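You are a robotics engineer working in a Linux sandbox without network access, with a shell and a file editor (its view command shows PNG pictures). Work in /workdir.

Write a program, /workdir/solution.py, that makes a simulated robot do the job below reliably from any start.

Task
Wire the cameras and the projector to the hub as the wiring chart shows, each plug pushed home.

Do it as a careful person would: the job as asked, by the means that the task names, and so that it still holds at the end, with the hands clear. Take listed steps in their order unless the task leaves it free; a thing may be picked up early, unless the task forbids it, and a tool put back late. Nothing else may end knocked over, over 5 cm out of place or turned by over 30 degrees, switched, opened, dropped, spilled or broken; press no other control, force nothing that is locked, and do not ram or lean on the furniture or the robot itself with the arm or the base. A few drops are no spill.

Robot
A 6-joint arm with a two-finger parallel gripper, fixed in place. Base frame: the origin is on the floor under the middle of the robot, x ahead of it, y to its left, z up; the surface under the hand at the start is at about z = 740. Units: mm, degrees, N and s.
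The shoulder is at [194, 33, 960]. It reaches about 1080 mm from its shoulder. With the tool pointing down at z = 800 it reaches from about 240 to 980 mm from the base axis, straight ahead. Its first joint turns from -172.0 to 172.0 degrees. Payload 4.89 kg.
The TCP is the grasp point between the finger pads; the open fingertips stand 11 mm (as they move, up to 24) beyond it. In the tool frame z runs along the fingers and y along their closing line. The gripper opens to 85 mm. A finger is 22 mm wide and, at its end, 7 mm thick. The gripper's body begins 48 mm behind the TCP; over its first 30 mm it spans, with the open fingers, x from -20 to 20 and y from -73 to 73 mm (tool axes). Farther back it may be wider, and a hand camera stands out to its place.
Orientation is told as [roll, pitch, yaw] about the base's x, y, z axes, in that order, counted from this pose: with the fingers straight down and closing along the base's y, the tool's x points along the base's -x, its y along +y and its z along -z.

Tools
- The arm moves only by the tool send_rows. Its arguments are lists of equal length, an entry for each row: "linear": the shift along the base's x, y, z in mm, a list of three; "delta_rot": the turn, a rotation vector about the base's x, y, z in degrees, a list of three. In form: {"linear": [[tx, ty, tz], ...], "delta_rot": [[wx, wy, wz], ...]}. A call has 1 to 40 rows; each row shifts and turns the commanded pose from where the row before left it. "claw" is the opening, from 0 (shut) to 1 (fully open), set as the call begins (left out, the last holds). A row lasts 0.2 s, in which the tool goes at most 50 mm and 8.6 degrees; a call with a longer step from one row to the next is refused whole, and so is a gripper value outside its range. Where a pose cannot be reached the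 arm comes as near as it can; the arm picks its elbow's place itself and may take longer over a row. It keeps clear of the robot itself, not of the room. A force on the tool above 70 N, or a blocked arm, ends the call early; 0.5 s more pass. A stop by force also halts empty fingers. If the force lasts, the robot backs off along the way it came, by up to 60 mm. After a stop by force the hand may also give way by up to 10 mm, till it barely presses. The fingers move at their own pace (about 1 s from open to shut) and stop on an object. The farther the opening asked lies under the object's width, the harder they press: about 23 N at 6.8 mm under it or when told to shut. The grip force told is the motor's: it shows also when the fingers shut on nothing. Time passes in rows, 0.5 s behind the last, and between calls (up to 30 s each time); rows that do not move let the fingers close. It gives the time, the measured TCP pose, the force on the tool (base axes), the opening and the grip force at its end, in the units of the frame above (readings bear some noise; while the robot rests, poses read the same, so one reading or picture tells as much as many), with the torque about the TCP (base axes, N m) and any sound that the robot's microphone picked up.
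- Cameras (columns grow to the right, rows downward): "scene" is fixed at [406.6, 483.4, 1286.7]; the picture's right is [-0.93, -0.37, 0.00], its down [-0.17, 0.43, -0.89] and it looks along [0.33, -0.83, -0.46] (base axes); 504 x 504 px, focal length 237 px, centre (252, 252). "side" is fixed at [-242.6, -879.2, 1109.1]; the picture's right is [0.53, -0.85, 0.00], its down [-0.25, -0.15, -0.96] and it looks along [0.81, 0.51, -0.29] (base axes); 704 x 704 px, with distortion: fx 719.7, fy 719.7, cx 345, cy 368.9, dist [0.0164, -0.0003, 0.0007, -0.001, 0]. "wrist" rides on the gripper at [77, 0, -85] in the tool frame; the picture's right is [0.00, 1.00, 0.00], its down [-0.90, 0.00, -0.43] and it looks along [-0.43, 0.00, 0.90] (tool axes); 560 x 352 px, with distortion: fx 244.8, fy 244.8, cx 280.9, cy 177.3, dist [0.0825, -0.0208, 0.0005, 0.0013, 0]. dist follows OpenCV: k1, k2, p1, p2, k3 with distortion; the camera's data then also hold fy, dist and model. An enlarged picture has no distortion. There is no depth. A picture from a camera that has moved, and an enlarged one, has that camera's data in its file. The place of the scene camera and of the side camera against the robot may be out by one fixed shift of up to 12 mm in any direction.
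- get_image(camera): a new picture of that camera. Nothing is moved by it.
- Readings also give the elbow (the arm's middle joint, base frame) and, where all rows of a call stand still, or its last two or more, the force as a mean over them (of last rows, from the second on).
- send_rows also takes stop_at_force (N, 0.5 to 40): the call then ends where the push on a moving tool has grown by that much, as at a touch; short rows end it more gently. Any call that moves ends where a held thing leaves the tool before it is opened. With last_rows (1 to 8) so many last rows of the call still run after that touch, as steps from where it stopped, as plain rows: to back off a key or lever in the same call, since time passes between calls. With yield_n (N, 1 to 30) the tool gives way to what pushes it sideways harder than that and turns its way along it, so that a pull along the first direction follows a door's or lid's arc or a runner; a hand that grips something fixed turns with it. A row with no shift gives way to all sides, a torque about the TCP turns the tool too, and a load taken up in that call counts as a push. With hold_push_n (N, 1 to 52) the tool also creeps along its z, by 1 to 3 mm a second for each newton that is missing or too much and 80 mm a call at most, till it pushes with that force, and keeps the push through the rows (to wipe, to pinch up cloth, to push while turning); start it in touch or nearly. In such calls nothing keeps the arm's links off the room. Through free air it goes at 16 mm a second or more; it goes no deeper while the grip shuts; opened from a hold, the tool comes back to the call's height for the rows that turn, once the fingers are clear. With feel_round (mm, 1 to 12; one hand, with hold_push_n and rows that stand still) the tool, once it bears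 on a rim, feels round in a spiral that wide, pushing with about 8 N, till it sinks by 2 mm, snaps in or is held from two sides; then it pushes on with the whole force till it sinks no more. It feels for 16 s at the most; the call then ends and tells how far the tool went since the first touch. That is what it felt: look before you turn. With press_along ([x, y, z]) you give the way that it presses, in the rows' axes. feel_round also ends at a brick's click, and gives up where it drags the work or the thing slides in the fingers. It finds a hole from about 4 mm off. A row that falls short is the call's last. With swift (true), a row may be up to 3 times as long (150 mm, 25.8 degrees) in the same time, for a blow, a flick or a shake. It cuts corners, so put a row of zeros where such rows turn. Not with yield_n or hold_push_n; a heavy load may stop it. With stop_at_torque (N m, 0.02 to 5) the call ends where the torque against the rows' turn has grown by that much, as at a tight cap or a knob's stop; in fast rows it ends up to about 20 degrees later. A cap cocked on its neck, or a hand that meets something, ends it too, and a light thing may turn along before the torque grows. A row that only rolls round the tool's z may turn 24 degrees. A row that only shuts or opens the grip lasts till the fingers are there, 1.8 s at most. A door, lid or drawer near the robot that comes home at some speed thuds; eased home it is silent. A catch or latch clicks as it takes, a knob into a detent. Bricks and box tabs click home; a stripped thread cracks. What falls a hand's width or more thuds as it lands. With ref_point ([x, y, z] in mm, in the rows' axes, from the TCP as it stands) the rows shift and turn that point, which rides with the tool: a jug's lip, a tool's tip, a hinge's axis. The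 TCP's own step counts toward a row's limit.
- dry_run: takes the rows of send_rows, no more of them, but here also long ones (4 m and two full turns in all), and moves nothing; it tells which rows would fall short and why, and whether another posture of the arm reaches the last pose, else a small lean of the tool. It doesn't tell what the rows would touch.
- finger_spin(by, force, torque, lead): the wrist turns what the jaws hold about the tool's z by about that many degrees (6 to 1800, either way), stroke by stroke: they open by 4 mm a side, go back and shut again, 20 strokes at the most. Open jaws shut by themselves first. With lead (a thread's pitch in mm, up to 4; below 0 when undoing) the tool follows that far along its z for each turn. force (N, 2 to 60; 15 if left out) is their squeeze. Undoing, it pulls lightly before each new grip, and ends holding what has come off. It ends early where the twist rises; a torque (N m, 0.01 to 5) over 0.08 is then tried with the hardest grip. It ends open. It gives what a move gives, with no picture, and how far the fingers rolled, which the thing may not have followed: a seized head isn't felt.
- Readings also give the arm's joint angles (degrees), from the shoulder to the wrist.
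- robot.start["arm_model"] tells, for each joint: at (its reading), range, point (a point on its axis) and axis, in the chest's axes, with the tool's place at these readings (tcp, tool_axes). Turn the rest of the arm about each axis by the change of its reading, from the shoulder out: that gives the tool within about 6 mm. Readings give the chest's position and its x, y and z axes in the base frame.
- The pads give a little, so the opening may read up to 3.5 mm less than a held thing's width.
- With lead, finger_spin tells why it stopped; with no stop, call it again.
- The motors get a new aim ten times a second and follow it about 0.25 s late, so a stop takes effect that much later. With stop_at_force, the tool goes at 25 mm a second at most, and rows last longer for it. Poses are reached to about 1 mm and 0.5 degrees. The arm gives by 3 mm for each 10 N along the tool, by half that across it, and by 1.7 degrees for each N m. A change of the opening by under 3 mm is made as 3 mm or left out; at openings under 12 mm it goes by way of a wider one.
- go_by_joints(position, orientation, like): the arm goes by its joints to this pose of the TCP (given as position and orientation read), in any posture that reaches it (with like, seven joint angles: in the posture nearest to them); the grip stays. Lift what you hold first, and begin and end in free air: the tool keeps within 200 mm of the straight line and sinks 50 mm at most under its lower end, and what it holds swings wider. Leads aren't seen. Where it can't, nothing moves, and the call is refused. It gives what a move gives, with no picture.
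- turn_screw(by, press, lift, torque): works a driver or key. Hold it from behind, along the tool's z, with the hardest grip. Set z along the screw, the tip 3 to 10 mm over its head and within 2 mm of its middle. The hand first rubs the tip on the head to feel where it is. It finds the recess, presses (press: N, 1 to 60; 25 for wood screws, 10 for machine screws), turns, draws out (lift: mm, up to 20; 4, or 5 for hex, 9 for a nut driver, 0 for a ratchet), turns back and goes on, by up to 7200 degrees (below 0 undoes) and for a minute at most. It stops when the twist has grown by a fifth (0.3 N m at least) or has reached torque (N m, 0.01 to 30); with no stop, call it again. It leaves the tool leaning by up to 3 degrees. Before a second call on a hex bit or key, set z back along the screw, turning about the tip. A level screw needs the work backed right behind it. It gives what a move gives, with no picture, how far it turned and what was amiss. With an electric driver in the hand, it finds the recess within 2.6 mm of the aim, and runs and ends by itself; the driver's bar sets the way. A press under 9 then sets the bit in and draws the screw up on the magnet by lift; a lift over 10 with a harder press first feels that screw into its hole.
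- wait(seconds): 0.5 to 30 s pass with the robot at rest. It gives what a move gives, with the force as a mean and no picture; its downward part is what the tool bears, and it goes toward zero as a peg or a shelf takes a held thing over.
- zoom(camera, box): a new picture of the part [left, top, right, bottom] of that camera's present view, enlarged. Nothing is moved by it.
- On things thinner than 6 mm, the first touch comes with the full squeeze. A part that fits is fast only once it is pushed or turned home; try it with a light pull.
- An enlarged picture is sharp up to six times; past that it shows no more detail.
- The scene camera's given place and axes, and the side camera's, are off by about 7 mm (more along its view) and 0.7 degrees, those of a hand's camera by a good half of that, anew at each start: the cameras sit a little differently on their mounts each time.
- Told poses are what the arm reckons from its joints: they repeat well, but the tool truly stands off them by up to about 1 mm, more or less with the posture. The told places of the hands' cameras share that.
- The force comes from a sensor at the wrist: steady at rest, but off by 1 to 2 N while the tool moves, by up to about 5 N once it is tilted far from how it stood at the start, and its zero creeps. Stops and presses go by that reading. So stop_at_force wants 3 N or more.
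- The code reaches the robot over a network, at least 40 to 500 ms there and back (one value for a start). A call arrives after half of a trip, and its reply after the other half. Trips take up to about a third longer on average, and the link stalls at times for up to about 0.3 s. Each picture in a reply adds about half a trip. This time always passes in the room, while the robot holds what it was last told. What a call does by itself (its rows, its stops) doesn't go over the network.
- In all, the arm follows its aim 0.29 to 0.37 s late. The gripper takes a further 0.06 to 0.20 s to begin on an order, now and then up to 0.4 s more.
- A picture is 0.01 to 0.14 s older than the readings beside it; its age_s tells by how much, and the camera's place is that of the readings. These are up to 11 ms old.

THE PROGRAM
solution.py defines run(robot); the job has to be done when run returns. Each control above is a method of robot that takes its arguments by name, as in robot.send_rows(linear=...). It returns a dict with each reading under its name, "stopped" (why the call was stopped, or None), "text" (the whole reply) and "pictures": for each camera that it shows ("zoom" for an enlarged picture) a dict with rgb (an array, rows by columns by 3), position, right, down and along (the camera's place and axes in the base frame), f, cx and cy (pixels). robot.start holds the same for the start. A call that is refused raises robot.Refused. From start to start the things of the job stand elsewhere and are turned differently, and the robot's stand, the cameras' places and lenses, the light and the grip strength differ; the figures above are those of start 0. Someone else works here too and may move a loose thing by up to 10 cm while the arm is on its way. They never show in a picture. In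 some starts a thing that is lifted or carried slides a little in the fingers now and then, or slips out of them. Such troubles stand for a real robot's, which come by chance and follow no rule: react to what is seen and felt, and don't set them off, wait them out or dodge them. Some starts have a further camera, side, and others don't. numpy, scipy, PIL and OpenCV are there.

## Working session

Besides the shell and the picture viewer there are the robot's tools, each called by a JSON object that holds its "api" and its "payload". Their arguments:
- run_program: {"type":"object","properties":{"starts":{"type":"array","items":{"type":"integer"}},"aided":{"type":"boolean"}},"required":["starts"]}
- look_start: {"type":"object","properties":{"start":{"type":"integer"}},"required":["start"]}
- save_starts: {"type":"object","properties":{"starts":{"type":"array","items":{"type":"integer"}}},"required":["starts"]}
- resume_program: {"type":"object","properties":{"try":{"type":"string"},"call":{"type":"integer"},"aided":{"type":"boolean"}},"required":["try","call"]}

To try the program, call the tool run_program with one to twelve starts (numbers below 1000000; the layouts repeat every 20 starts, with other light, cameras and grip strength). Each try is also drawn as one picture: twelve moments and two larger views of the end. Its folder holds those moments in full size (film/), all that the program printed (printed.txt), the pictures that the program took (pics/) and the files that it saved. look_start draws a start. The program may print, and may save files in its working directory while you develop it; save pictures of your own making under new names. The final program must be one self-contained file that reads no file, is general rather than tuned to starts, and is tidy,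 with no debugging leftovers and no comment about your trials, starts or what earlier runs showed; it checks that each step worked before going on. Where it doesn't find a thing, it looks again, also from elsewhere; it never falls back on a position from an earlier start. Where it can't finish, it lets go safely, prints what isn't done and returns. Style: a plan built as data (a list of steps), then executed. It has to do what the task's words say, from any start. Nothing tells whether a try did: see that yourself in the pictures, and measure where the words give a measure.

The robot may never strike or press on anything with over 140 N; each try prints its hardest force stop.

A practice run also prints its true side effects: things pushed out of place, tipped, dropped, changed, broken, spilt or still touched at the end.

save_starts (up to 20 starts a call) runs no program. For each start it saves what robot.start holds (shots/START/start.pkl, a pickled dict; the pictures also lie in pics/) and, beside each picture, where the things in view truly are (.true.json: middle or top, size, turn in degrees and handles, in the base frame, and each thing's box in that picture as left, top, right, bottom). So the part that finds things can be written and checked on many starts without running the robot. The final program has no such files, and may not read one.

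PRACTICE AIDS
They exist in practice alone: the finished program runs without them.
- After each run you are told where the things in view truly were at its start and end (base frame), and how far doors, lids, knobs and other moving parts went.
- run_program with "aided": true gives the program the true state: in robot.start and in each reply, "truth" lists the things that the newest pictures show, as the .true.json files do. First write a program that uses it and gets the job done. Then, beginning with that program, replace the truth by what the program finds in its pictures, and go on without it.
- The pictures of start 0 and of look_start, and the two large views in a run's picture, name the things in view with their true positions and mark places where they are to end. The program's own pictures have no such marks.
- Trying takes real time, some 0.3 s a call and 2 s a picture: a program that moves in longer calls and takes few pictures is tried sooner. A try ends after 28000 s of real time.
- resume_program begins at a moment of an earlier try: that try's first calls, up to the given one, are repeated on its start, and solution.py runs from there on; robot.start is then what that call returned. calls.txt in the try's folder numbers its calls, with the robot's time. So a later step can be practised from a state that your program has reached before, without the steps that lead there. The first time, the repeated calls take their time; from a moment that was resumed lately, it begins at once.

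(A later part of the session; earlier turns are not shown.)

{"api": "run_program", "payload": {"starts": [103,109,80,94,97,95,99,82,84,85,127,91]}}

```text
start 103: the program ran to its end; ended at 3727 s after 2083 calls; force stops 0; side effects: none; picture: runs/024_start103/film.png
truly, at the start (base frame, mm): blue lead middle [597.0, -453.0, 744.0]; blue plug middle [666.0, -363.0, 746.0], turned -53.0 degrees; blue plug middle [702.0, -394.0, 745.0], turned -49.0 degrees; yellow lead middle [335.0, -675.0, 744.0]; yellow plug middle [450.0, -625.0, 745.0], turned -76.0 degrees; yellow plug middle [450.0, -675.0, 745.0], turned -75.0 degrees; white lead middle [757.0, -295.0, 744.0]; white plug middle [796.0, -186.0, 746.0], turned -33.0 degrees; white plug middle [837.0, -208.0, 746.0], turned -33.0 degrees; red lead middle [457.0, -553.0, 743.0]; red plug middle [529.0, -460.0, 746.0], turned -49.0 degrees; red plug middle [559.0, -495.0, 746.0], turned -49.0 degrees; green lead middle [669.0, -352.0, 743.0]; green plug middle [718.0, -246.0, 745.0], turned -37.0 degrees; green plug middle [757.0, -275.0, 745.0], turned -35.0 degrees; purple lead middle [246.0, -716.0, 743.0]
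truly, at the end (base frame, mm): blue lead middle [681.0, -411.0, 779.0]; blue plug middle [822.0, -357.0, 785.0], turned -134.0 degrees; blue plug middle [629.0, -551.0, 785.0], turned -135.0 degrees; yellow lead middle [637.0, -420.0, 763.0]; yellow plug middle [797.0, -386.0, 785.0], turned -134.0 degrees; yellow plug middle [604.0, -579.0, 785.0], turned -135.0 degrees; white lead middle [583.0, -458.0, 761.0]; white plug middle [729.0, -450.0, 785.0], turned -134.0 degrees; white plug middle [575.0, -605.0, 785.0], turned -135.0 degrees; red lead middle [564.0, -501.0, 763.0]; red plug middle [548.0, -632.0, 785.0], turned -135.0 degrees; red plug middle [698.0, -482.0, 785.0], turned -135.0 degrees; green lead middle [399.0, -628.0, 762.0]; green plug middle [521.0, -658.0, 785.0], turned -135.0 degrees; green plug middle [426.0, -753.0, 785.0], turned -135.0 degrees; purple lead middle [372.0, -655.0, 762.0]
Trouble: the blue lead could not be plugged in
Trouble: there is no plug in HUB DATA A
Trouble: the blue lead could not be plugged in
Trouble: there is no plug in HUB DATA A
Trouble: the blue lead could not be plugged in
Trouble: there is no plug in HUB DATA A
Done: all twelve plugs are home.

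start 109: the program ran to its end; ended at 1424 s after 716 calls; force stops 0; side effects: none; picture: runs/024_start109/film.png
truly, at the start (base frame, mm): blue lead middle [323.0, -538.0, 743.0]; blue plug middle [408.0, -457.0, 745.0], turned -58.0 degrees; blue plug middle [432.0, -496.0, 745.0], turned -58.0 degrees; yellow lead middle [251.0, -857.0, 743.0]; yellow plug middle [280.0, -741.0, 745.0], turned -25.0 degrees; yellow plug middle [322.0, -761.0, 745.0], turned -25.0 degrees; white lead middle [553.0, -422.0, 743.0]; white plug middle [552.0, -305.0, 746.0], turned -11.0 degrees; white plug middle [597.0, -313.0, 746.0], turned -11.0 degrees; red lead middle [455.0, -648.0, 743.0]; red plug middle [464.0, -531.0, 746.0], turned -16.0 degrees; red plug middle [509.0, -543.0, 746.0], turned -16.0 degrees; green lead middle [569.0, -521.0, 744.0]; green plug middle [637.0, -439.0, 745.0], turned -53.0 degrees; green plug middle [664.0, -476.0, 745.0], turned -53.0 degrees; purple lead middle [147.0, -686.0, 743.0]
truly, at the end (base frame, mm): blue lead middle [598.0, -471.0, 771.0]; blue plug middle [558.0, -621.0, 785.0], turned -135.0 degrees; blue plug middle [752.0, -428.0, 785.0], turned -135.0 degrees; yellow lead middle [566.0, -491.0, 765.0]; yellow plug middle [726.0, -456.0, 785.0], turned -135.0 degrees; yellow plug middle [533.0, -650.0, 785.0], turned -135.0 degrees; white lead middle [512.0, -529.0, 762.0]; white plug middle [658.0, -521.0, 785.0], turned -134.0 degrees; white plug middle [504.0, -675.0, 785.0], turned -136.0 degrees; red lead middle [482.0, -557.0, 762.0]; red plug middle [627.0, -552.0, 785.0], turned -135.0 degrees; red plug middle [477.0, -702.0, 785.0], turned -135.0 degrees; green lead middle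 [337.0, -701.0, 762.0]; green plug middle [450.0, -729.0, 785.0], turned -135.0 degrees; green plug middle [356.0, -824.0, 785.0], turned -135.0 degrees; purple lead middle [300.0, -726.0, 761.0]
Done: all twelve plugs are home.

start 80: the program ran to its end; ended at 1242 s after 685 calls; force stops 0; side effects: none; picture: runs/024_start80/film.png
truly, at the start (base frame, mm): blue lead middle [397.0, -511.0, 743.0]; blue plug middle [408.0, -395.0, 745.0], turned -16.0 degrees; blue plug middle [452.0, -408.0, 745.0], turned -16.0 degrees; yellow lead middle [264.0, -729.0, 743.0]; yellow plug middle [342.0, -640.0, 745.0], turned -53.0 degrees; yellow plug middle [377.0, -681.0, 745.0], turned -59.0 degrees; white lead middle [616.0, -237.0, 743.0]; white plug middle [667.0, -132.0, 746.0], turned -37.0 degrees; white plug middle [704.0, -160.0, 746.0], turned -37.0 degrees; red lead middle [459.0, -445.0, 747.0]; red plug middle [545.0, -366.0, 746.0], turned -59.0 degrees; red plug middle [568.0, -405.0, 746.0], turned -59.0 degrees; green lead middle [681.0, -313.0, 743.0]; green plug middle [744.0, -215.0, 745.0], turned -44.0 degrees; green plug middle [777.0, -246.0, 745.0], turned -44.0 degrees; purple lead middle [291.0, -647.0, 743.0]
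truly, at the end (base frame, mm): blue lead middle [629.0, -357.0, 766.0]; blue plug middle [787.0, -322.0, 785.0], turned -135.0 degrees; blue plug middle [593.0, -515.0, 785.0], turned -135.0 degrees; yellow lead middle [606.0, -386.0, 773.0]; yellow plug middle [568.0, -544.0, 785.0], turned -135.0 degrees; yellow plug middle [762.0, -350.0, 785.0], turned 45.0 degrees; white lead middle [547.0, -423.0, 763.0]; white plug middle [694.0, -415.0, 785.0], turned -135.0 degrees; white plug middle [540.0, -569.0, 785.0], turned -135.0 degrees; red lead middle [517.0, -450.0, 761.0]; red plug middle [663.0, -446.0, 785.0], turned -135.0 degrees; red plug middle [513.0, -596.0, 785.0], turned -135.0 degrees; green lead middle [362.0, -594.0, 762.0]; green plug middle [486.0, -623.0, 785.0], turned -135.0 degrees; green plug middle [391.0, -718.0, 785.0], turned -135.0 degrees; purple lead middle [336.0, -620.0, 762.0]
Done: all twelve plugs are home.

start 94: the program ran to its end; ended at 1312 s after 652 calls; force stops 0; side effects: none; picture: runs/024_start94/film.png
truly, at the start (base frame, mm): blue lead middle [244.0, -495.0, 743.0]; blue plug middle [309.0, -408.0, 745.0], turned -51.0 degrees; blue plug middle [338.0, -444.0, 745.0], turned -51.0 degrees; yellow lead middle [217.0, -712.0, 743.0]; yellow plug middle [269.0, -605.0, 745.0], turned -37.0 degrees; yellow plug middle [305.0, -632.0, 745.0], turned -37.0 degrees; white lead middle [501.0, -241.0, 743.0]; white plug middle [574.0, -150.0, 746.0], turned -51.0 degrees; white plug middle [604.0, -186.0, 746.0], turned -51.0 degrees; red lead middle [416.0, -579.0, 743.0]; red plug middle [441.0, -468.0, 746.0], turned -16.0 degrees; red plug middle [485.0, -481.0, 746.0], turned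 -16.0 degrees; green lead middle [523.0, -419.0, 743.0]; green plug middle [590.0, -349.0, 745.0], turned -27.0 degrees; green plug middle [631.0, -370.0, 745.0], turned -27.0 degrees; purple lead middle [137.0, -660.0, 743.0]
truly, at the end (base frame, mm): blue lead middle [522.0, -394.0, 767.0]; blue plug middle [681.0, -357.0, 785.0], turned -135.0 degrees; blue plug middle [487.0, -551.0, 785.0], turned -135.0 degrees; yellow lead middle [495.0, -420.0, 766.0]; yellow plug middle [656.0, -386.0, 785.0], turned -135.0 degrees; yellow plug middle [462.0, -579.0, 785.0], turned -135.0 degrees; white lead middle [441.0, -459.0, 763.0]; white plug middle [587.0, -451.0, 785.0], turned -135.0 degrees; white plug middle [433.0, -605.0, 785.0], turned -135.0 degrees; red lead middle [414.0, -484.0, 761.0]; red plug middle [556.0, -482.0, 785.0], turned -135.0 degrees; red plug middle [407.0, -632.0, 785.0], turned -135.0 degrees; green lead middle [278.0, -617.0, 762.0]; green plug middle [379.0, -659.0, 785.0], turned -135.0 degrees; green plug middle [285.0, -753.0, 785.0], turned -135.0 degrees; purple lead middle [230.0, -655.0, 762.0]
Done: all twelve plugs are home.

start 97: the program ran to its end; ended at 1339 s after 727 calls; force stops 0; side effects: none; picture: runs/024_start97/film.png
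truly, at the start (base frame, mm): blue lead middle [430.0, -436.0, 743.0]; blue plug middle [445.0, -320.0, 745.0], turned -18.0 degrees; blue plug middle [488.0, -334.0, 745.0], turned -18.0 degrees; yellow lead middle [363.0, -739.0, 746.0]; yellow plug middle [381.0, -627.0, 745.0], turned -10.0 degrees; yellow plug middle [426.0, -635.0, 746.0], turned -10.0 degrees; white lead middle [645.0, -191.0, 743.0]; white plug middle [691.0, -98.0, 746.0], turned -18.0 degrees; white plug middle [735.0, -112.0, 746.0], turned -18.0 degrees; red lead middle [475.0, -553.0, 743.0]; red plug middle [552.0, -467.0, 746.0], turned -48.0 degrees; red plug middle [582.0, -501.0, 746.0], turned -48.0 degrees; green lead middle [631.0, -272.0, 743.0]; green plug middle [721.0, -197.0, 745.0], turned -62.0 degrees; green plug middle [743.0, -237.0, 745.0], turned -62.0 degrees; purple lead middle [298.0, -610.0, 743.0]
truly, at the end (base frame, mm): blue lead middle [664.0, -323.0, 765.0]; blue plug middle [822.0, -286.0, 785.0], turned -135.0 degrees; blue plug middle [629.0, -480.0, 785.0], turned -135.0 degrees; yellow lead middle [653.0, -357.0, 772.0]; yellow plug middle [603.0, -509.0, 785.0], turned -135.0 degrees; yellow plug middle [797.0, -315.0, 785.0], turned -136.0 degrees; white lead middle [590.0, -383.0, 761.0]; white plug middle [729.0, -380.0, 785.0], turned -135.0 degrees; white plug middle [575.0, -534.0, 785.0], turned -135.0 degrees; red lead middle [555.0, -413.0, 762.0]; red plug middle [698.0, -411.0, 785.0], turned -135.0 degrees; red plug middle [548.0, -561.0, 785.0], turned -135.0 degrees; green lead middle [399.0, -557.0, 762.0]; green plug middle [521.0, -588.0, 785.0], turned -135.0 degrees; green plug middle [426.0, -683.0, 785.0], turned -135.0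 degrees; purple lead middle [371.0, -584.0, 762.0]
Done: all twelve plugs are home.

start 95: the program ran to its end; ended at 1218 s after 657 calls; force stops 0; side effects: none; picture: runs/024_start95/film.png
truly, at the start (base frame, mm): blue lead middle [398.0, -386.0, 743.0]; blue plug middle [456.0, -285.0, 745.0], turned -41.0 degrees; blue plug middle [491.0, -315.0, 745.0], turned -41.0 degrees; yellow lead middle [337.0, -680.0, 743.0]; yellow plug middle [365.0, -564.0, 745.0], turned -24.0 degrees; yellow plug middle [407.0, -582.0, 745.0], turned -24.0 degrees; white lead middle [592.0, -191.0, 744.0]; white plug middle [658.0, -95.0, 746.0], turned -46.0 degrees; white plug middle [690.0, -128.0, 746.0], turned -46.0 degrees; red lead middle [452.0, -501.0, 743.0]; red plug middle [542.0, -426.0, 746.0], turned -61.0 degrees; red plug middle [564.0, -466.0, 746.0], turned -61.0 degrees; green lead middle [670.0, -178.0, 743.0]; green plug middle [770.0, -119.0, 745.0], turned -71.0 degrees; green plug middle [785.0, -162.0, 745.0], turned -71.0 degrees; purple lead middle [212.0, -600.0, 743.0]
truly, at the end (base frame, mm): blue lead middle [664.0, -323.0, 765.0]; blue plug middle [822.0, -286.0, 784.0], turned -135.0 degrees; blue plug middle [629.0, -480.0, 785.0], turned -135.0 degrees; yellow lead middle [637.0, -350.0, 764.0]; yellow plug middle [797.0, -315.0, 785.0], turned -135.0 degrees; yellow plug middle [604.0, -509.0, 785.0], turned -135.0 degrees; white lead middle [584.0, -387.0, 762.0]; white plug middle [729.0, -380.0, 785.0], turned -135.0 degrees; white plug middle [575.0, -534.0, 785.0], turned -135.0 degrees; red lead middle [553.0, -415.0, 762.0]; red plug middle [698.0, -411.0, 785.0], turned -135.0 degrees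; red plug middle [548.0, -561.0, 785.0], turned -135.0 degrees; green lead middle [399.0, -557.0, 761.0]; green plug middle [521.0, -588.0, 785.0], turned -135.0 degrees; green plug middle [426.0, -682.0, 784.0], turned -135.0 degrees; purple lead middle [371.0, -584.0, 762.0]
Done: all twelve plugs are home.

start 99: the program ran to its end; ended at 1983 s after 1008 calls; force stops 0; side effects: none; picture: runs/024_start99/film.png
truly, at the start (base frame, mm): blue lead middle [196.0, -413.0, 743.0]; blue plug middle [298.0, -355.0, 745.0], turned -72.0 degrees; blue plug middle [312.0, -399.0, 745.0], turned -72.0 degrees; yellow lead middle [155.0, -709.0, 743.0]; yellow plug middle [183.0, -593.0, 745.0], turned -25.0 degrees; yellow plug middle [225.0, -612.0, 746.0], turned -24.0 degrees; white lead middle [406.0, -367.0, 743.0]; white plug middle [471.0, -270.0, 746.0], turned -45.0 degrees; white plug middle [503.0, -303.0, 746.0], turned -45.0 degrees; red lead middle [252.0, -547.0, 743.0]; red plug middle [340.0, -509.0, 746.0], turned -76.0 degrees; red plug middle [351.0, -553.0, 746.0], turned -76.0 degrees; green lead middle [610.0, -347.0, 795.0]; green plug middle [665.0, -279.0, 745.0], turned -54.0 degrees; green plug middle [693.0, -316.0, 745.0], turned -54.0 degrees; purple lead middle [34.0, -623.0, 743.0]
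truly, at the end (base frame, mm): blue lead middle [451.0, -393.0, 766.0]; blue plug middle [610.0, -357.0, 785.0], turned -135.0 degrees; blue plug middle [416.0, -551.0, 785.0], turned -135.0 degrees; yellow lead middle [425.0, -420.0, 764.0]; yellow plug middle [585.0, -386.0, 785.0], turned -135.0 degrees; yellow plug middle [391.0, -579.0, 785.0], turned -135.0 degrees; white lead middle [371.0, -459.0, 761.0]; white plug middle [517.0, -451.0, 785.0], turned -135.0 degrees; white plug middle [363.0, -605.0, 785.0], turned -135.0 degrees; red lead middle [362.0, -492.0, 763.0]; red plug middle [486.0, -482.0, 785.0], turned -135.0 degrees; red plug middle [336.0, -632.0, 785.0], turned -135.0 degrees; green lead middle [258.0, -649.0, 786.0]; green plug middle [214.0, -753.0, 785.0], turned -135.0 degrees; green plug middle [309.0, -658.0, 785.0], turned -135.0 degrees; purple lead middle [197.0, -646.0, 771.0]
Trouble: the lead is caught, or the arm cannot get there
Trouble: the lead is caught, or the arm cannot get there
Trouble: the arm fell short
Done: all twelve plugs are home.

start 82: the program ran to its end; ended at 1381 s after 662 calls; force stops 0; side effects: none; picture: runs/024_start82/film.png
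truly, at the start (base frame, mm): blue lead middle [446.0, -477.0, 743.0]; blue plug middle [463.0, -355.0, 745.0], turned -17.0 degrees; blue plug middle [504.0, -385.0, 745.0], turned -14.0 degrees; yellow lead middle [346.0, -692.0, 743.0]; yellow plug middle [429.0, -606.0, 745.0], turned -55.0 degrees; yellow plug middle [455.0, -644.0, 745.0], turned -55.0 degrees; white lead middle [659.0, -265.0, 743.0]; white plug middle [695.0, -155.0, 746.0], turned -28.0 degrees; white plug middle [735.0, -176.0, 746.0], turned -28.0 degrees; red lead middle [449.0, -559.0, 756.0]; red plug middle [535.0, -481.0, 746.0], turned 169.0 degrees; red plug middle [562.0, -533.0, 746.0], turned -49.0 degrees; green lead middle [631.0, -343.0, 744.0]; green plug middle [730.0, -280.0, 746.0], turned -68.0 degrees; green plug middle [744.0, -322.0, 745.0], turned -65.0 degrees; purple lead middle [209.0, -703.0, 742.0]
truly, at the end (base frame, mm): blue lead middle [664.0, -393.0, 767.0]; blue plug middle [822.0, -357.0, 785.0], turned -135.0 degrees; blue plug middle [629.0, -551.0, 785.0], turned -135.0 degrees; yellow lead middle [637.0, -420.0, 765.0]; yellow plug middle [797.0, -386.0, 785.0], turned -135.0 degrees; yellow plug middle [603.0, -579.0, 785.0], turned -135.0 degrees; white lead middle [583.0, -458.0, 762.0]; white plug middle [729.0, -451.0, 785.0], turned -134.0 degrees; white plug middle [575.0, -604.0, 785.0], turned -136.0 degrees; red lead middle [554.0, -486.0, 760.0]; red plug middle [698.0, -482.0, 785.0], turned -113.0 degrees; red plug middle [548.0, -632.0, 785.0], turned -135.0 degrees; green lead middle [399.0, -628.0, 762.0]; green plug middle [521.0, -659.0, 785.0], turned -135.0 degrees; green plug middle [426.0, -753.0, 785.0], turned -135.0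 degrees; purple lead middle [371.0, -655.0, 762.0]
Done: all twelve plugs are home.

start 84: the program ran to its end; ended at 1483 s after 746 calls; force stops 0; side effects: none; picture: runs/024_start84/film.png
truly, at the start (base frame, mm): blue lead middle [315.0, -411.0, 743.0]; blue plug middle [386.0, -318.0, 745.0], turned -48.0 degrees; blue plug middle [416.0, -353.0, 745.0], turned -49.0 degrees; yellow lead middle [262.0, -737.0, 743.0]; yellow plug middle [288.0, -621.0, 745.0], turned -24.0 degrees; yellow plug middle [331.0, -639.0, 745.0], turned -24.0 degrees; white lead middle [506.0, -222.0, 743.0]; white plug middle [584.0, -135.0, 746.0], turned -53.0 degrees; white plug middle [612.0, -171.0, 746.0], turned -53.0 degrees; red lead middle [393.0, -456.0, 743.0]; red plug middle [500.0, -408.0, 746.0], turned -78.0 degrees; red plug middle [510.0, -453.0, 746.0], turned -77.0 degrees; green lead middle [490.0, -343.0, 759.0]; green plug middle [570.0, -275.0, 745.0], turned -66.0 degrees; green plug middle [589.0, -317.0, 745.0], turned -66.0 degrees; purple lead middle [122.0, -609.0, 743.0]
truly, at the end (base frame, mm): blue lead middle [557.0, -358.0, 767.0]; blue plug middle [716.0, -322.0, 785.0], turned -135.0 degrees; blue plug middle [523.0, -515.0, 785.0], turned -135.0 degrees; yellow lead middle [566.0, -404.0, 778.0]; yellow plug middle [498.0, -544.0, 785.0], turned -136.0 degrees; yellow plug middle [691.0, -350.0, 785.0], turned -138.0 degrees; white lead middle [477.0, -422.0, 762.0]; white plug middle [623.0, -415.0, 785.0], turned -135.0 degrees; white plug middle [469.0, -569.0, 785.0], turned -135.0 degrees; red lead middle [447.0, -452.0, 761.0]; red plug middle [592.0, -446.0, 785.0], turned -135.0 degrees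; red plug middle [442.0, -596.0, 785.0], turned -135.0 degrees; green lead middle [280.0, -622.0, 774.0]; green plug middle [415.0, -623.0, 785.0], turned -135.0 degrees; green plug middle [320.0, -718.0, 785.0], turned 45.0 degrees; purple lead middle [267.0, -619.0, 761.0]
Done: all twelve plugs are home.

start 85: the program ran to its end; ended at 1278 s after 665 calls; force stops 0; side effects: none; picture: runs/024_start85/film.png
truly, at the start (base frame, mm): blue lead middle [439.0, -431.0, 743.0]; blue plug middle [482.0, -319.0, 745.0], turned -31.0 degrees; blue plug middle [518.0, -349.0, 745.0], turned -28.0 degrees; yellow lead middle [328.0, -754.0, 743.0]; yellow plug middle [337.0, -635.0, 745.0], turned -15.0 degrees; yellow plug middle [381.0, -647.0, 745.0], turned -15.0 degrees; white lead middle [604.0, -230.0, 743.0]; white plug middle [670.0, -133.0, 746.0], turned -46.0 degrees; white plug middle [702.0, -166.0, 746.0], turned -46.0 degrees; red lead middle [445.0, -538.0, 743.0]; red plug middle [525.0, -458.0, 746.0], turned -57.0 degrees; red plug middle [550.0, -481.0, 746.0], turned -53.0 degrees; green lead middle [754.0, -338.0, 743.0]; green plug middle [815.0, -243.0, 745.0], turned -37.0 degrees; green plug middle [852.0, -271.0, 745.0], turned -37.0 degrees; purple lead middle [212.0, -530.0, 742.0]
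truly, at the end (base frame, mm): blue lead middle [630.0, -357.0, 765.0]; blue plug middle [787.0, -322.0, 785.0], turned -135.0 degrees; blue plug middle [593.0, -516.0, 785.0], turned -135.0 degrees; yellow lead middle [601.0, -385.0, 765.0]; yellow plug middle [762.0, -350.0, 785.0], turned -135.0 degrees; yellow plug middle [568.0, -544.0, 785.0], turned -135.0 degrees; white lead middle [548.0, -423.0, 762.0]; white plug middle [694.0, -415.0, 785.0], turned -135.0 degrees; white plug middle [540.0, -569.0, 785.0], turned -135.0 degrees; red lead middle [518.0, -451.0, 760.0]; red plug middle [663.0, -446.0, 785.0], turned -135.0 degrees; red plug middle [513.0, -596.0, 785.0], turned -135.0 degrees; green lead middle [370.0, -588.0, 761.0]; green plug middle [486.0, -623.0, 785.0], turned -135.0 degrees; green plug middle [391.0, -718.0, 785.0], turned -135.0 degrees; purple lead middle [336.0, -620.0, 762.0]
Done: all twelve plugs are home.

start 127: the program ran to its end; ended at 2044 s after 1289 calls; force stops 0; side effects: none; picture: runs/024_start127/film.png
truly, at the start (base frame, mm): blue lead middle [297.0, -555.0, 744.0]; blue plug middle [386.0, -482.0, 745.0], turned -63.0 degrees; blue plug middle [407.0, -523.0, 745.0], turned -63.0 degrees; yellow lead middle [196.0, -782.0, 744.0]; yellow plug middle [296.0, -720.0, 745.0], turned 126.0 degrees; yellow plug middle [305.0, -753.0, 746.0], turned 99.0 degrees; white lead middle [473.0, -424.0, 743.0]; white plug middle [538.0, -327.0, 746.0], turned -45.0 degrees; white plug middle [571.0, -360.0, 746.0], turned -45.0 degrees; red lead middle [252.0, -654.0, 743.0]; red plug middle [332.0, -563.0, 746.0], turned -52.0 degrees; red plug middle [353.0, -605.0, 746.0], turned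 -50.0 degrees; green lead middle [647.0, -503.0, 743.0]; green plug middle [678.0, -399.0, 745.0], turned -14.0 degrees; green plug middle [722.0, -410.0, 745.0], turned -14.0 degrees; purple lead middle [118.0, -697.0, 745.0]
truly, at the end (base frame, mm): blue lead middle [570.0, -506.0, 780.0]; blue plug middle [523.0, -656.0, 785.0], turned -137.0 degrees; blue plug middle [716.0, -463.0, 785.0], turned -135.0 degrees; yellow lead middle [562.0, -528.0, 777.0]; yellow plug middle [691.0, -491.0, 785.0], turned 45.0 degrees; yellow plug middle [497.0, -685.0, 785.0], turned 45.0 degrees; white lead middle [477.0, -565.0, 761.0]; white plug middle [623.0, -556.0, 785.0], turned -135.0 degrees; white plug middle [469.0, -710.0, 785.0], turned -136.0 degrees; red lead middle [446.0, -593.0, 760.0]; red plug middle [592.0, -588.0, 785.0], turned -135.0 degrees; red plug middle [442.0, -737.0, 785.0], turned -136.0 degrees; green lead middle [298.0, -728.0, 772.0]; green plug middle [415.0, -764.0, 785.0], turned -135.0 degrees; green plug middle [320.0, -859.0, 785.0], turned -135.0 degrees; purple lead middle [273.0, -767.0, 773.0]
Trouble: the lead is caught, or the arm cannot get there
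Trouble: the lead is caught, or the arm cannot get there
Trouble: the lead is caught, or the arm cannot get there
Trouble: the lead is caught, or the arm cannot get there
Trouble: the fingers shut to 0.0 mm instead of 18 mm
Trouble: the fingers shut to 2.8 mm instead of 19 mm
Trouble: the blue lead could not be plugged in
Trouble: there is no plug in CAMERA A DATA
Done: all twelve plugs are home.

start 91: the program ran to its end; ended at 1250 s after 703 calls; force stops 0; side effects: none; picture: runs/024_start91/film.png
truly, at the start (base frame, mm): blue lead middle [311.0, -510.0, 743.0]; blue plug middle [382.0, -417.0, 746.0], turned -49.0 degrees; blue plug middle [413.0, -451.0, 745.0], turned -49.0 degrees; yellow lead middle [234.0, -839.0, 743.0]; yellow plug middle [264.0, -723.0, 745.0], turned -25.0 degrees; yellow plug middle [305.0, -742.0, 745.0], turned -25.0 degrees; white lead middle [439.0, -377.0, 743.0]; white plug middle [483.0, -294.0, 746.0], turned -33.0 degrees; white plug middle [521.0, -320.0, 746.0], turned -33.0 degrees; red lead middle [327.0, -583.0, 743.0]; red plug middle [417.0, -507.0, 746.0], turned -61.0 degrees; red plug middle [439.0, -547.0, 746.0], turned -61.0 degrees; green lead middle [571.0, -408.0, 743.0]; green plug middle [596.0, -293.0, 745.0], turned -23.0 degrees; green plug middle [638.0, -311.0, 745.0], turned -23.0 degrees; purple lead middle [53.0, -700.0, 743.0]
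truly, at the end (base frame, mm): blue lead middle [523.0, -465.0, 763.0]; blue plug middle [681.0, -428.0, 785.0], turned -135.0 degrees; blue plug middle [487.0, -622.0, 785.0], turned -135.0 degrees; yellow lead middle [504.0, -499.0, 767.0]; yellow plug middle [462.0, -650.0, 785.0], turned -135.0 degrees; yellow plug middle [656.0, -456.0, 785.0], turned -135.0 degrees; white lead middle [449.0, -534.0, 759.0]; white plug middle [588.0, -521.0, 785.0], turned -135.0 degrees; white plug middle [433.0, -675.0, 785.0], turned -135.0 degrees; red lead middle [413.0, -557.0, 761.0]; red plug middle [556.0, -552.0, 785.0], turned -135.0 degrees; red plug middle [407.0, -702.0, 785.0], turned -135.0 degrees; green lead middle [257.0, -699.0, 763.0]; green plug middle [380.0, -729.0, 785.0], turned -135.0 degrees; green plug middle [285.0, -824.0, 785.0], turned -135.0 degrees; purple lead middle [230.0, -725.0, 762.0]
Done: all twelve plugs are home.
```

```bash
cd /workdir; wc -l dev/parts/*.py; ls runs | tail -15; cat dev/sum.sh
```

```text
  164 dev/parts/10_head.py
  149 dev/parts/20_arm.py
  136 dev/parts/30_rig.py
  343 dev/parts/40_leads.py
   85 dev/parts/50_hand.py
   87 dev/parts/60_survey.py
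  129 dev/parts/65_eyes.py
  373 dev/parts/70_bench.py
   32 dev/parts/80_plan.py
 1498 total
021_start98
022_start89
023_start83
024_start103
024_start109
024_start127
024_start80
024_start82
024_start84
024_start85
024_start91
024_start94
024_start95
024_start97
024_start99
#!/bin/bash
# sum.sh run...  : short account of each run
cd /workdir
for r in "$@"; do echo "== $r snaps $(grep -c 'heard: snap' runs/$r/log.txt) gaps $(grep '\] gap' runs/$r/log.txt | tail -12 | awk '{printf "%s ", $NF}')"
grep -v '^     ' runs/$r/log.txt | grep -E 'TROUBLE|RELOC|None|TEXT|crowd 0.0[0-9]*[1-9]' | grep -v 'heard: snap' | grep -vE 'pull_out TROUBLE (the|some)' | cut -c1-125
grep -E '^     \. ' runs/$r/log.txt | grep stopped | grep -v -E ' 2[34]\.[0-9]+\] ' | grep -v -E 'F \[-(1[3-9]|[2-5][0-9])' | cut -c5-110 | head -${K:-6}
done
```

```bash
cd /workdir; cat dev/parts/70_bench.py
```

```text
# ---------------------------------------------------------------- handling the leads

CARRY_HEIGHT = 100.0
CORD_PULL, HOME_PUSH = 5.0, 38.0
SEATED_GAP = 1.2
TIP_OVER = 60.0
# Offsets (left, up) at which a socket is tried.
PROBES = [(0, 0.2), (0, 1.0), (0, -1.0), (0, 0), (0.9, 0), (-0.9, 0), (0, 2.2), (0, -2.2)]

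# A place to lay a plug, and how good it is.
Spot = namedtuple("Spot", "place score")


class Bench:
    """The work at the rig."""

    def __init__(self, robot):
        self.arm = Arm(robot)
        self.rig = None
        self.scout = None
        self.way_back = []
        self.troubles = 0  # since the last plug went home
        self.moves = 0  # of the lead in work, since then
        self.unconfirmed = list(SOCKET_Y)

    def attempt(self, action, *arguments):
        """Runs an action. If it does not work out, says why, lets go safely and returns False."""
        try:
            action(*arguments)
        except (Trouble, self.arm.robot.Refused) as trouble:
            print(f"Trouble: {trouble}")
            self.put_back()
            return False
        return True

    # ---- taking and letting go

    def has_room(self, grasp):
        return clearance(self.rig, grasp.pose, grasp.opening, self.scout.filled) > 2.5

    def least_crowded(self, grasps, measure):
        """The first of the grasps that no cord is in the way of or, the more has failed, one that brushes cords."""
        best, least = None, min(0.01 * 4 ** self.troubles, 0.5)
        for grasp in filter(self.has_room, grasps):
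            share = measure(grasp)
            if share < 0.002:
                return grasp
            if share < least:
                best, least = grasp, share
        return best

    def take(self, grasp):
        """Goes down along the fingers and shuts them. Returns the table's height as they felt it."""
        arm, table = self.arm, self.rig.table
        along = tool_axes(grasp.pose)[:, 2]

        def short_by(distance):
            return grasp.pose._replace(position=grasp.pose.position - distance * along)

        def left():
            arm.rest()
            return (grasp.pose.position - arm.pose.position) @ along

        arm.go(short_by((grasp.pose.position[2] - arm.aim.position[2]) / along[2]), opening=grasp.opening)
        arm.move(short_by(3.0), guard=6.0)
        if left() > 6.5:
            raise Trouble("something is in the fingers' way")
        if hand_points(grasp.pose, grasp.opening)[:, 2].min() > table + 1.5:
            arm.go(grasp.pose)
        elif not arm.move(short_by(-3.0), step=0.7, guard=4.0):
            arm.go(short_by(left() + (1.0 if grasp.width > CORD_WIDTH else 0.0)))
            felt = hand_points(arm.aim, grasp.opening)[:, 2].min() - 1.0
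            table = felt if abs(felt - table) < 1.5 else table
        arm.grip(0.0)
        if not 0.4 * grasp.width < arm.opening < grasp.width + 2.0:
            raise Trouble(f"the fingers shut to {arm.opening:.1f} mm instead of {grasp.width:.0f} mm")
        self.way_back = [arm.aim._replace(position=arm.aim.position - along)]
        return table

    def pick(self, plug, grasp):
        """Takes a plug. Returns it as it is held, or None if it is not held squarely by its narrow sides."""
        plug = replace(plug, front=plug.front + (self.take(grasp) - self.rig.table) * UP)
        held = plug.carried(self.arm.pose, NEUTRAL)
        if abs(self.arm.opening - plug.kind.width) > 1.2:
            return None
        return Plug(plug.lead, held.front * [1, 0, 1], 0.0, held.pitch, 0.0 if plug.is_flat else held.roll)

    def carry(self, *poses):
        """Moves what is held through the poses, without pulling hard on its cord."""
        arm = self.arm
        unloaded = arm.force
        for pose in poses:
            pose = arm.within_reach(pose)
            self.way_back.append(arm.aim)
            for _ in range(3):
                arrived = arm.move(pose, step=CARRY, guard=CORD_PULL)
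                if not arrived:
                    arm.rest()
                if arm.opening < 1.0:
                    raise Trouble("the lead has slipped out of the fingers")
                if arrived or np.linalg.norm(arm.force - unloaded) > CORD_PULL - 1.5:
                    break
            if not arrived:
                raise Trouble("the lead is caught, or the arm cannot get there")

    def let_go(self):
        """Opens the fingers a little, draws them out and rolls them upright, so that nothing rides along."""
        arm = self.arm
        self.way_back = []
        arm.grip(min(max(arm.opening + 7.0, 13.0), FULL_OPENING))
        out = arm.shifted(-30 * tool_axes(arm.aim)[:, 2])
        arm.move(out, out._replace(position=out.position + 20 * UP, roll=0.0), guard=8.0)

    def put_back(self):
        """After a trouble: takes what is still held back to where it came from, and lets go."""
        for pose in self.way_back[::-1]:
            if self.arm.opening > 1.0:
                self.arm.move(pose, step=CARRY, guard=CORD_PULL + 3)
        self.let_go()

    # ---- moving a lead about

    def tether(self, lead):
        """Where the cord leaves the lead's seated plug, or None if both ends are loose."""
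        names = [name for name in self.scout.filled if SOCKET_LEAD[name] == lead]
        return self.scout.seated(names[0]).to_base([-BODY - SLEEVE, 0, 0]) if names else None

    def free_spot(self, lead, anchor, near, far, favoured):
        """The place on the table with most room, about between `near` and `far` from an anchor."""
        table = self.scout.table
        distance = np.linalg.norm((table.places - anchor)[..., :2], axis=-1)
        score = np.minimum(table.room(lead), 60.0)
        score -= 0.4 * np.maximum(near - distance, 0) + np.maximum(distance - far, 0)
        score -= 0.06 * np.linalg.norm(table.places - favoured, axis=-1)
        return Spot(table.places[np.unravel_index(score.argmax(), score.shape)], score.max())

    def landing(self, name):
        """Where to lay the other end of a loose lead when one end goes into this socket."""
        lead = SOCKET_LEAD[name]
        side = np.sign(np.mean([SOCKET_Y[end] for end in ENDS[lead]]) - SOCKET_Y[name])
        favoured = self.rig.above_table(-200, SOCKET_Y[name] + 260 * side, 0)
        return self.free_spot(lead, self.rig.socket(name), 260, 350, favoured)

    def rising(self):
        """The pose at carrying height straight over the hand's present place."""
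        return Pose(np.r_[self.arm.aim.position[:2], self.rig.table + CARRY_HEIGHT], self.arm.aim.yaw)

    def lifted_way(self, spot, goal, hanging=CORD):
        """The way to a goal on which a loose lead is lifted clear, and laid out from a spot toward the goal."""
        start, onward = self.rising(), unit((goal.position - spot) * [1, 1, 0])
        course = goal.yaw + wrap(yaw_of(onward) - goal.yaw)
        over = np.r_[(spot + 30 * onward)[:2], self.rig.table + hanging + 25]
        top = over + 90 * UP
        return [start, Pose(np.r_[(0.6 * start.position + 0.4 * top)[:2], top[2]], (start.yaw + course) / 2),
                Pose(top, course), Pose(over, course), Pose(0.4 * over + 0.6 * goal.position + 65 * UP, course), goal]

    def tethered_way(self, tether, goal, slack=CORD):
        """The way to a goal on which the slack of a lead that is plugged in at one end stays off the table."""
        rig, start = self.rig, self.rising()
        way = [start]
        for share in (0.25, 0.5, 0.75):
            place = start.position + share * (goal.position - start.position)
            x, y, _ = rig.from_base(place)
            height = np.sqrt(max((0.71 * slack) ** 2 - np.sum((place - tether)[:2] ** 2), 0))
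            way.append(Pose(rig.above_table(min(x, -100), y, np.clip(height, CARRY_HEIGHT, 200)),
                            start.yaw + share * (goal.yaw - start.yaw)))
        return way + [goal]

    def lay_out(self, lead, length, on_edge=False):
        """Lays a lead so that a loose plug lies free and flat. The lead is held `length` mm from that plug."""
        arm, rig, here = self.arm, self.rig, self.arm.aim.position
        tether = self.tether(lead)
        if tether is None:
            spot = self.free_spot(lead, here, 60, 240, rig.above_table(-210, rig.from_base(here)[1], 0)).place
            place = self.free_spot(lead, spot, 220 - length, 300 - length, here).place
            yaw = yaw_of(place - spot)
        else:
            side = np.sign(rig.from_base(here)[1] - rig.from_base(tether)[1]) * (-1 if on_edge and self.moves else 1)
            spot = self.free_spot(lead, tether, 250, 310, tether + rig.axes @ [-170, 500 * side, 0]).place
            yaw = yaw_of(spot - tether)
            x, y, z = rig.from_base(spot - (length + BODY / 2 if length else 0.0) * heading(yaw))
            place = rig.to_base([min(x, -85.0), y, z])
        self.moves += 1
        # A plug on its edge is tipped over toward the rig, as the hand leans away from it.
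        roll = -TIP_OVER * np.sign(wrap(yaw - rig.yaw)) if on_edge else 0.0
        end = Pose(np.r_[place[:2], rig.table], arm.wound(place, yaw), 0.0, roll)
        end = end._replace(position=end.position + UP * (rig.table + 2.0 - hand_points(end, 22.0)[:, 2].min()))
        goal = Pose(np.r_[place[:2], rig.table + CARRY_HEIGHT + 20], end.yaw)
        rest = CORD - length
        self.carry(*(self.lifted_way(spot, goal, rest) if tether is None else self.tethered_way(tether, goal, rest)))
        if on_edge:
            arm.go(goal._replace(roll=roll))
        arm.move(end, guard=CORD_PULL)
        self.let_go()

    def cord_holds(self, lead, rough):
        """Places on the cord, the best first, as (length to the loose plug, point, yaw toward that plug)."""
        points, yaws = self.scout.table.cord(lead)
        tether, holds = self.tether(lead), []
        if rough is not None:
            trail = follow(points, yaws, rough.to_base([-BODY - SLEEVE, 0, 0]), rough.yaw + 180)
            holds = [(length + SLEEVE, point, way + 180) for length, point, way in trail]
        elif tether is not None:
            trail = follow(points, yaws, tether, self.rig.yaw + 180)
            holds = [(CORD - length, point, way) for length, point, way in trail]
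        wanted = (35, 70, 120)[(self.moves + self.troubles) % 3]
        holds = sorted((hold for hold in holds if 20 < hold[0] < CORD / 2), key=lambda hold: abs(hold[0] - wanted))
        far_out = [tether is None or np.linalg.norm(point - tether) > 130 for point in points]
        return holds + [(CORD / 2, point, yaw) for point, yaw in zip(points[far_out], yaws[far_out])]

    def pull_out(self, lead, rough):
        """Frees a plug that cannot be taken where it lies, by moving the lead by its cord."""
        arm, rig, scout, looked = self.arm, self.rig, self.scout, []
        for length, point, yaw in self.cord_holds(lead, rough):
            if len(looked) == 4 or any(np.linalg.norm(point - other) < 25 for other in looked):
                continue
            grasp = cord_grasp(rig, point, arm.wound(point, yaw))
            if not self.least_crowded([grasp], partial(cord_crowding, scout.table, lead)):
                continue
            looked.append(point)
            view, labels = scout.from_above(point, grasp.pose.yaw)
            close = TableMap(rig, [(view, labels)])
            nearest = sorted(zip(*close.cord(lead)), key=lambda entry: np.linalg.norm(entry[0] - point))[:8]
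            grasps = [cord_grasp(rig, place, arm.wound(place, yaw + wrap(2 * (way - yaw)) / 2))
                      for place, way in nearest]
            grasp = self.least_crowded(grasps, partial(cord_crowding, close, lead))
            if grasp:
                self.take(raised_to_cord(close, lead, grasp, view.origin))
                return self.lay_out(lead, length)
        raise Trouble("it cannot be taken anywhere")

    # ---- plugging in

    def lean(self, name):
        """How far the hand has to lean back to have reach to spare at a socket."""
        for lean in (0.0, 5.0, 10.0, 15.0):
            beyond = Pose(self.rig.to_base([25, SOCKET_Y[name], 20]), self.rig.yaw, -lean)
            if np.allclose(self.arm.within_reach(beyond).position, beyond.position):
                break
        return lean

    def bring(self, held, name):
        """Carries the held plug to just in front of its socket."""
        rig, tether = self.rig, self.tether(held.lead)
        front = Pose(rig.above_table(-100.0, SOCKET_Y[name], CARRY_HEIGHT), self.arm.wound(rig.socket(name), rig.yaw))
        way = self.lifted_way(self.landing(name).place, front) if tether is None else self.tethered_way(tether, front)
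        before = pose_for(held, replace(self.scout.seated(name, held.kind.tip + 8), roll=held.roll), front.yaw)
        self.carry(*way, before._replace(position=before.position + rig.axes @ [-10, 0, 25]), before)

    def insert(self, held, name):
        """Puts the held plug into the socket before it and pushes it home."""
        arm, rig, tip, inward = self.arm, self.rig, held.kind.tip, self.rig.axes[:, 0]
        arm.pause()
        self.way_back.append(arm.aim)
        held, view = self.scout.in_hand(held)
        socket, seen = replace(self.scout.seated(name), roll=held.roll), find_socket(view, rig, name, 2.5)
        if seen is not None:
            socket = replace(socket, front=seen)
        for offset in PROBES:
            arm.settle(pose_for(held, socket.nudged(np.r_[-2.5 - tip, offset, 0, 0, 0]), arm.aim.yaw), 3.0 * inward)
            arm.move(arm.shifted(7.0 * inward), step=1.5, guard=14.0)
            arm.rest()
            x, y, z = rig.from_base(held.carried(NEUTRAL, arm.pose).front)
            if x + tip > 1.7 and np.hypot(y - SOCKET_Y[name], z) < 2.5:
                self.push_home(-x)
                self.scout.filled[name] = held.roll
                return
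        raise Trouble(f"the plug does not enter {name}")

    def push_home(self, distance):
        """Pushes the held plug on by a distance and firmly against the housing, and lets go."""
        arm, inward, start = self.arm, self.rig.axes[:, 0], self.arm.pose.position
        arm.move(arm.shifted((distance + 9.0) * inward), step=2.0, guard=HOME_PUSH)
        arm.rest()
        if (arm.pose.position - start) @ inward < distance - 3.0:
            raise Trouble("the plug does not go in far enough")
        self.way_back = []
        arm.go(arm.aim._replace(position=arm.pose.position + 0.8 * inward))
        self.let_go()

    def secure(self, name):
        """Sees that a plug is home, and pushes it again if it stands out."""
        scout = self.scout
        for _ in range(3):
            gap = scout.gap(name)
            if gap is None:
                scout.filled.pop(name, None)
                raise Trouble(f"there is no plug in {name}")
            scout.filled.setdefault(name, 0.0)
            if gap < SEATED_GAP:
                return
            grasp = next(plug_grasps(self.rig, scout.seated(name, gap), self.arm.aim.yaw, self.lean(name)))
            self.take(grasp._replace(opening=grasp.width + 7.0))
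            self.push_home(gap)
        raise Trouble(f"the plug in {name} does not go home")

    def loose_ends(self, lead, wanted):
        """Pairs loose plugs with the wanted sockets. The best first: lying flat, with the cord left untwisted."""
        free = sorted(set(ENDS[lead]) - set(self.scout.filled), key=SOCKET_Y.get)
        seen = self.scout.table.plugs(lead)
        plugs, spare = seen[:len(free)], seen[len(free):len(free) + 1]
        if len(plugs) == 2:
            left = heading(plugs[0].yaw + 90) + heading(plugs[1].yaw + 90)
            plugs.sort(key=lambda plug: plug.middle @ left)
        pairs = list(zip(plugs, free))
        ends = sorted((pair for pair in pairs if pair[1] in wanted), key=lambda pair: -self.landing(pair[1]).score)
        ends += [(plug, wanted[0]) for plug, name in pairs if name not in wanted]
        return sorted(ends, key=lambda end: end[0].on_edge) + [(plug, wanted[0]) for plug in spare]

    def plug_in(self, lead, wanted):
        """Plugs in one loose end of a lead or, if none can be taken well, moves it to where it can be."""
        scout = self.scout
        scout.survey((0, 50, -50)[self.troubles % 3])
        ends = self.loose_ends(lead, wanted)
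        if self.troubles % 2:
            ends[:2] = ends[:2][::-1]
        time_to_move = self.troubles == 3 * (self.moves + 1)
        for rough, name in [] if time_to_move else ends:
            plug, sights = scout.inspect(rough)
            if plug is None or (plug.on_edge and self.moves % 3 == 2):
                continue
            grasps = plug_grasps(self.rig, plug, self.arm.wound(plug.middle, plug.yaw), self.lean(name))
            grasp = self.least_crowded(grasps, partial(crowding, sights))
            if grasp is None:
                continue
            held = self.pick(plug, grasp)
            if held is None:
                return self.lay_out(lead, 0.0, plug.is_flat)
            self.bring(held, name)
            self.insert(held, name)
            self.secure(name)
            self.troubles = self.moves = 0
            return
        self.pull_out(lead, ends[0][0] if ends else None)

    # ---- the steps of the plan

    def find_rig(self):
        self.rig = locate_rig(self.arm)
        self.scout = Scout(self.arm, self.rig)

    def connect(self, *sockets):
        """Fills one or both sockets of a lead."""
        lead = SOCKET_LEAD[sockets[0]]
        self.troubles = self.moves = 0
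        while wanted := [name for name in sockets if name not in self.scout.filled]:
            if self.troubles + self.moves >= 10:
                raise Trouble(f"the {lead} lead could not be plugged in")
            if not self.attempt(self.plug_in, lead, wanted):
                self.troubles += 1

    def check(self, sockets):
        """Looks at the sockets, and notes those whose plug is not home."""
        gaps = {name: self.scout.gap(name) for name in sockets}
        self.unconfirmed = [name for name, gap in gaps.items() if gap is None or gap >= SEATED_GAP]

    def confirm(self, *sockets):
        """Looks at the sockets once more. After mending any, it looks at all of them again."""
        self.check(sockets)
        for _ in range(3):
            if not self.unconfirmed:
                return
            for name in self.unconfirmed:
                self.attempt(self.secure, name)
                self.attempt(self.connect, name)
            self.check(sockets)

    def withdraw(self):
        """Takes the open hand up and away from the rig."""
        position = self.rig.above_table(-170, RIG_MIDDLE, 300)
        self.scout.fly(Pose(position, self.arm.wound(position, self.rig.yaw)), FULL_OPENING)
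```

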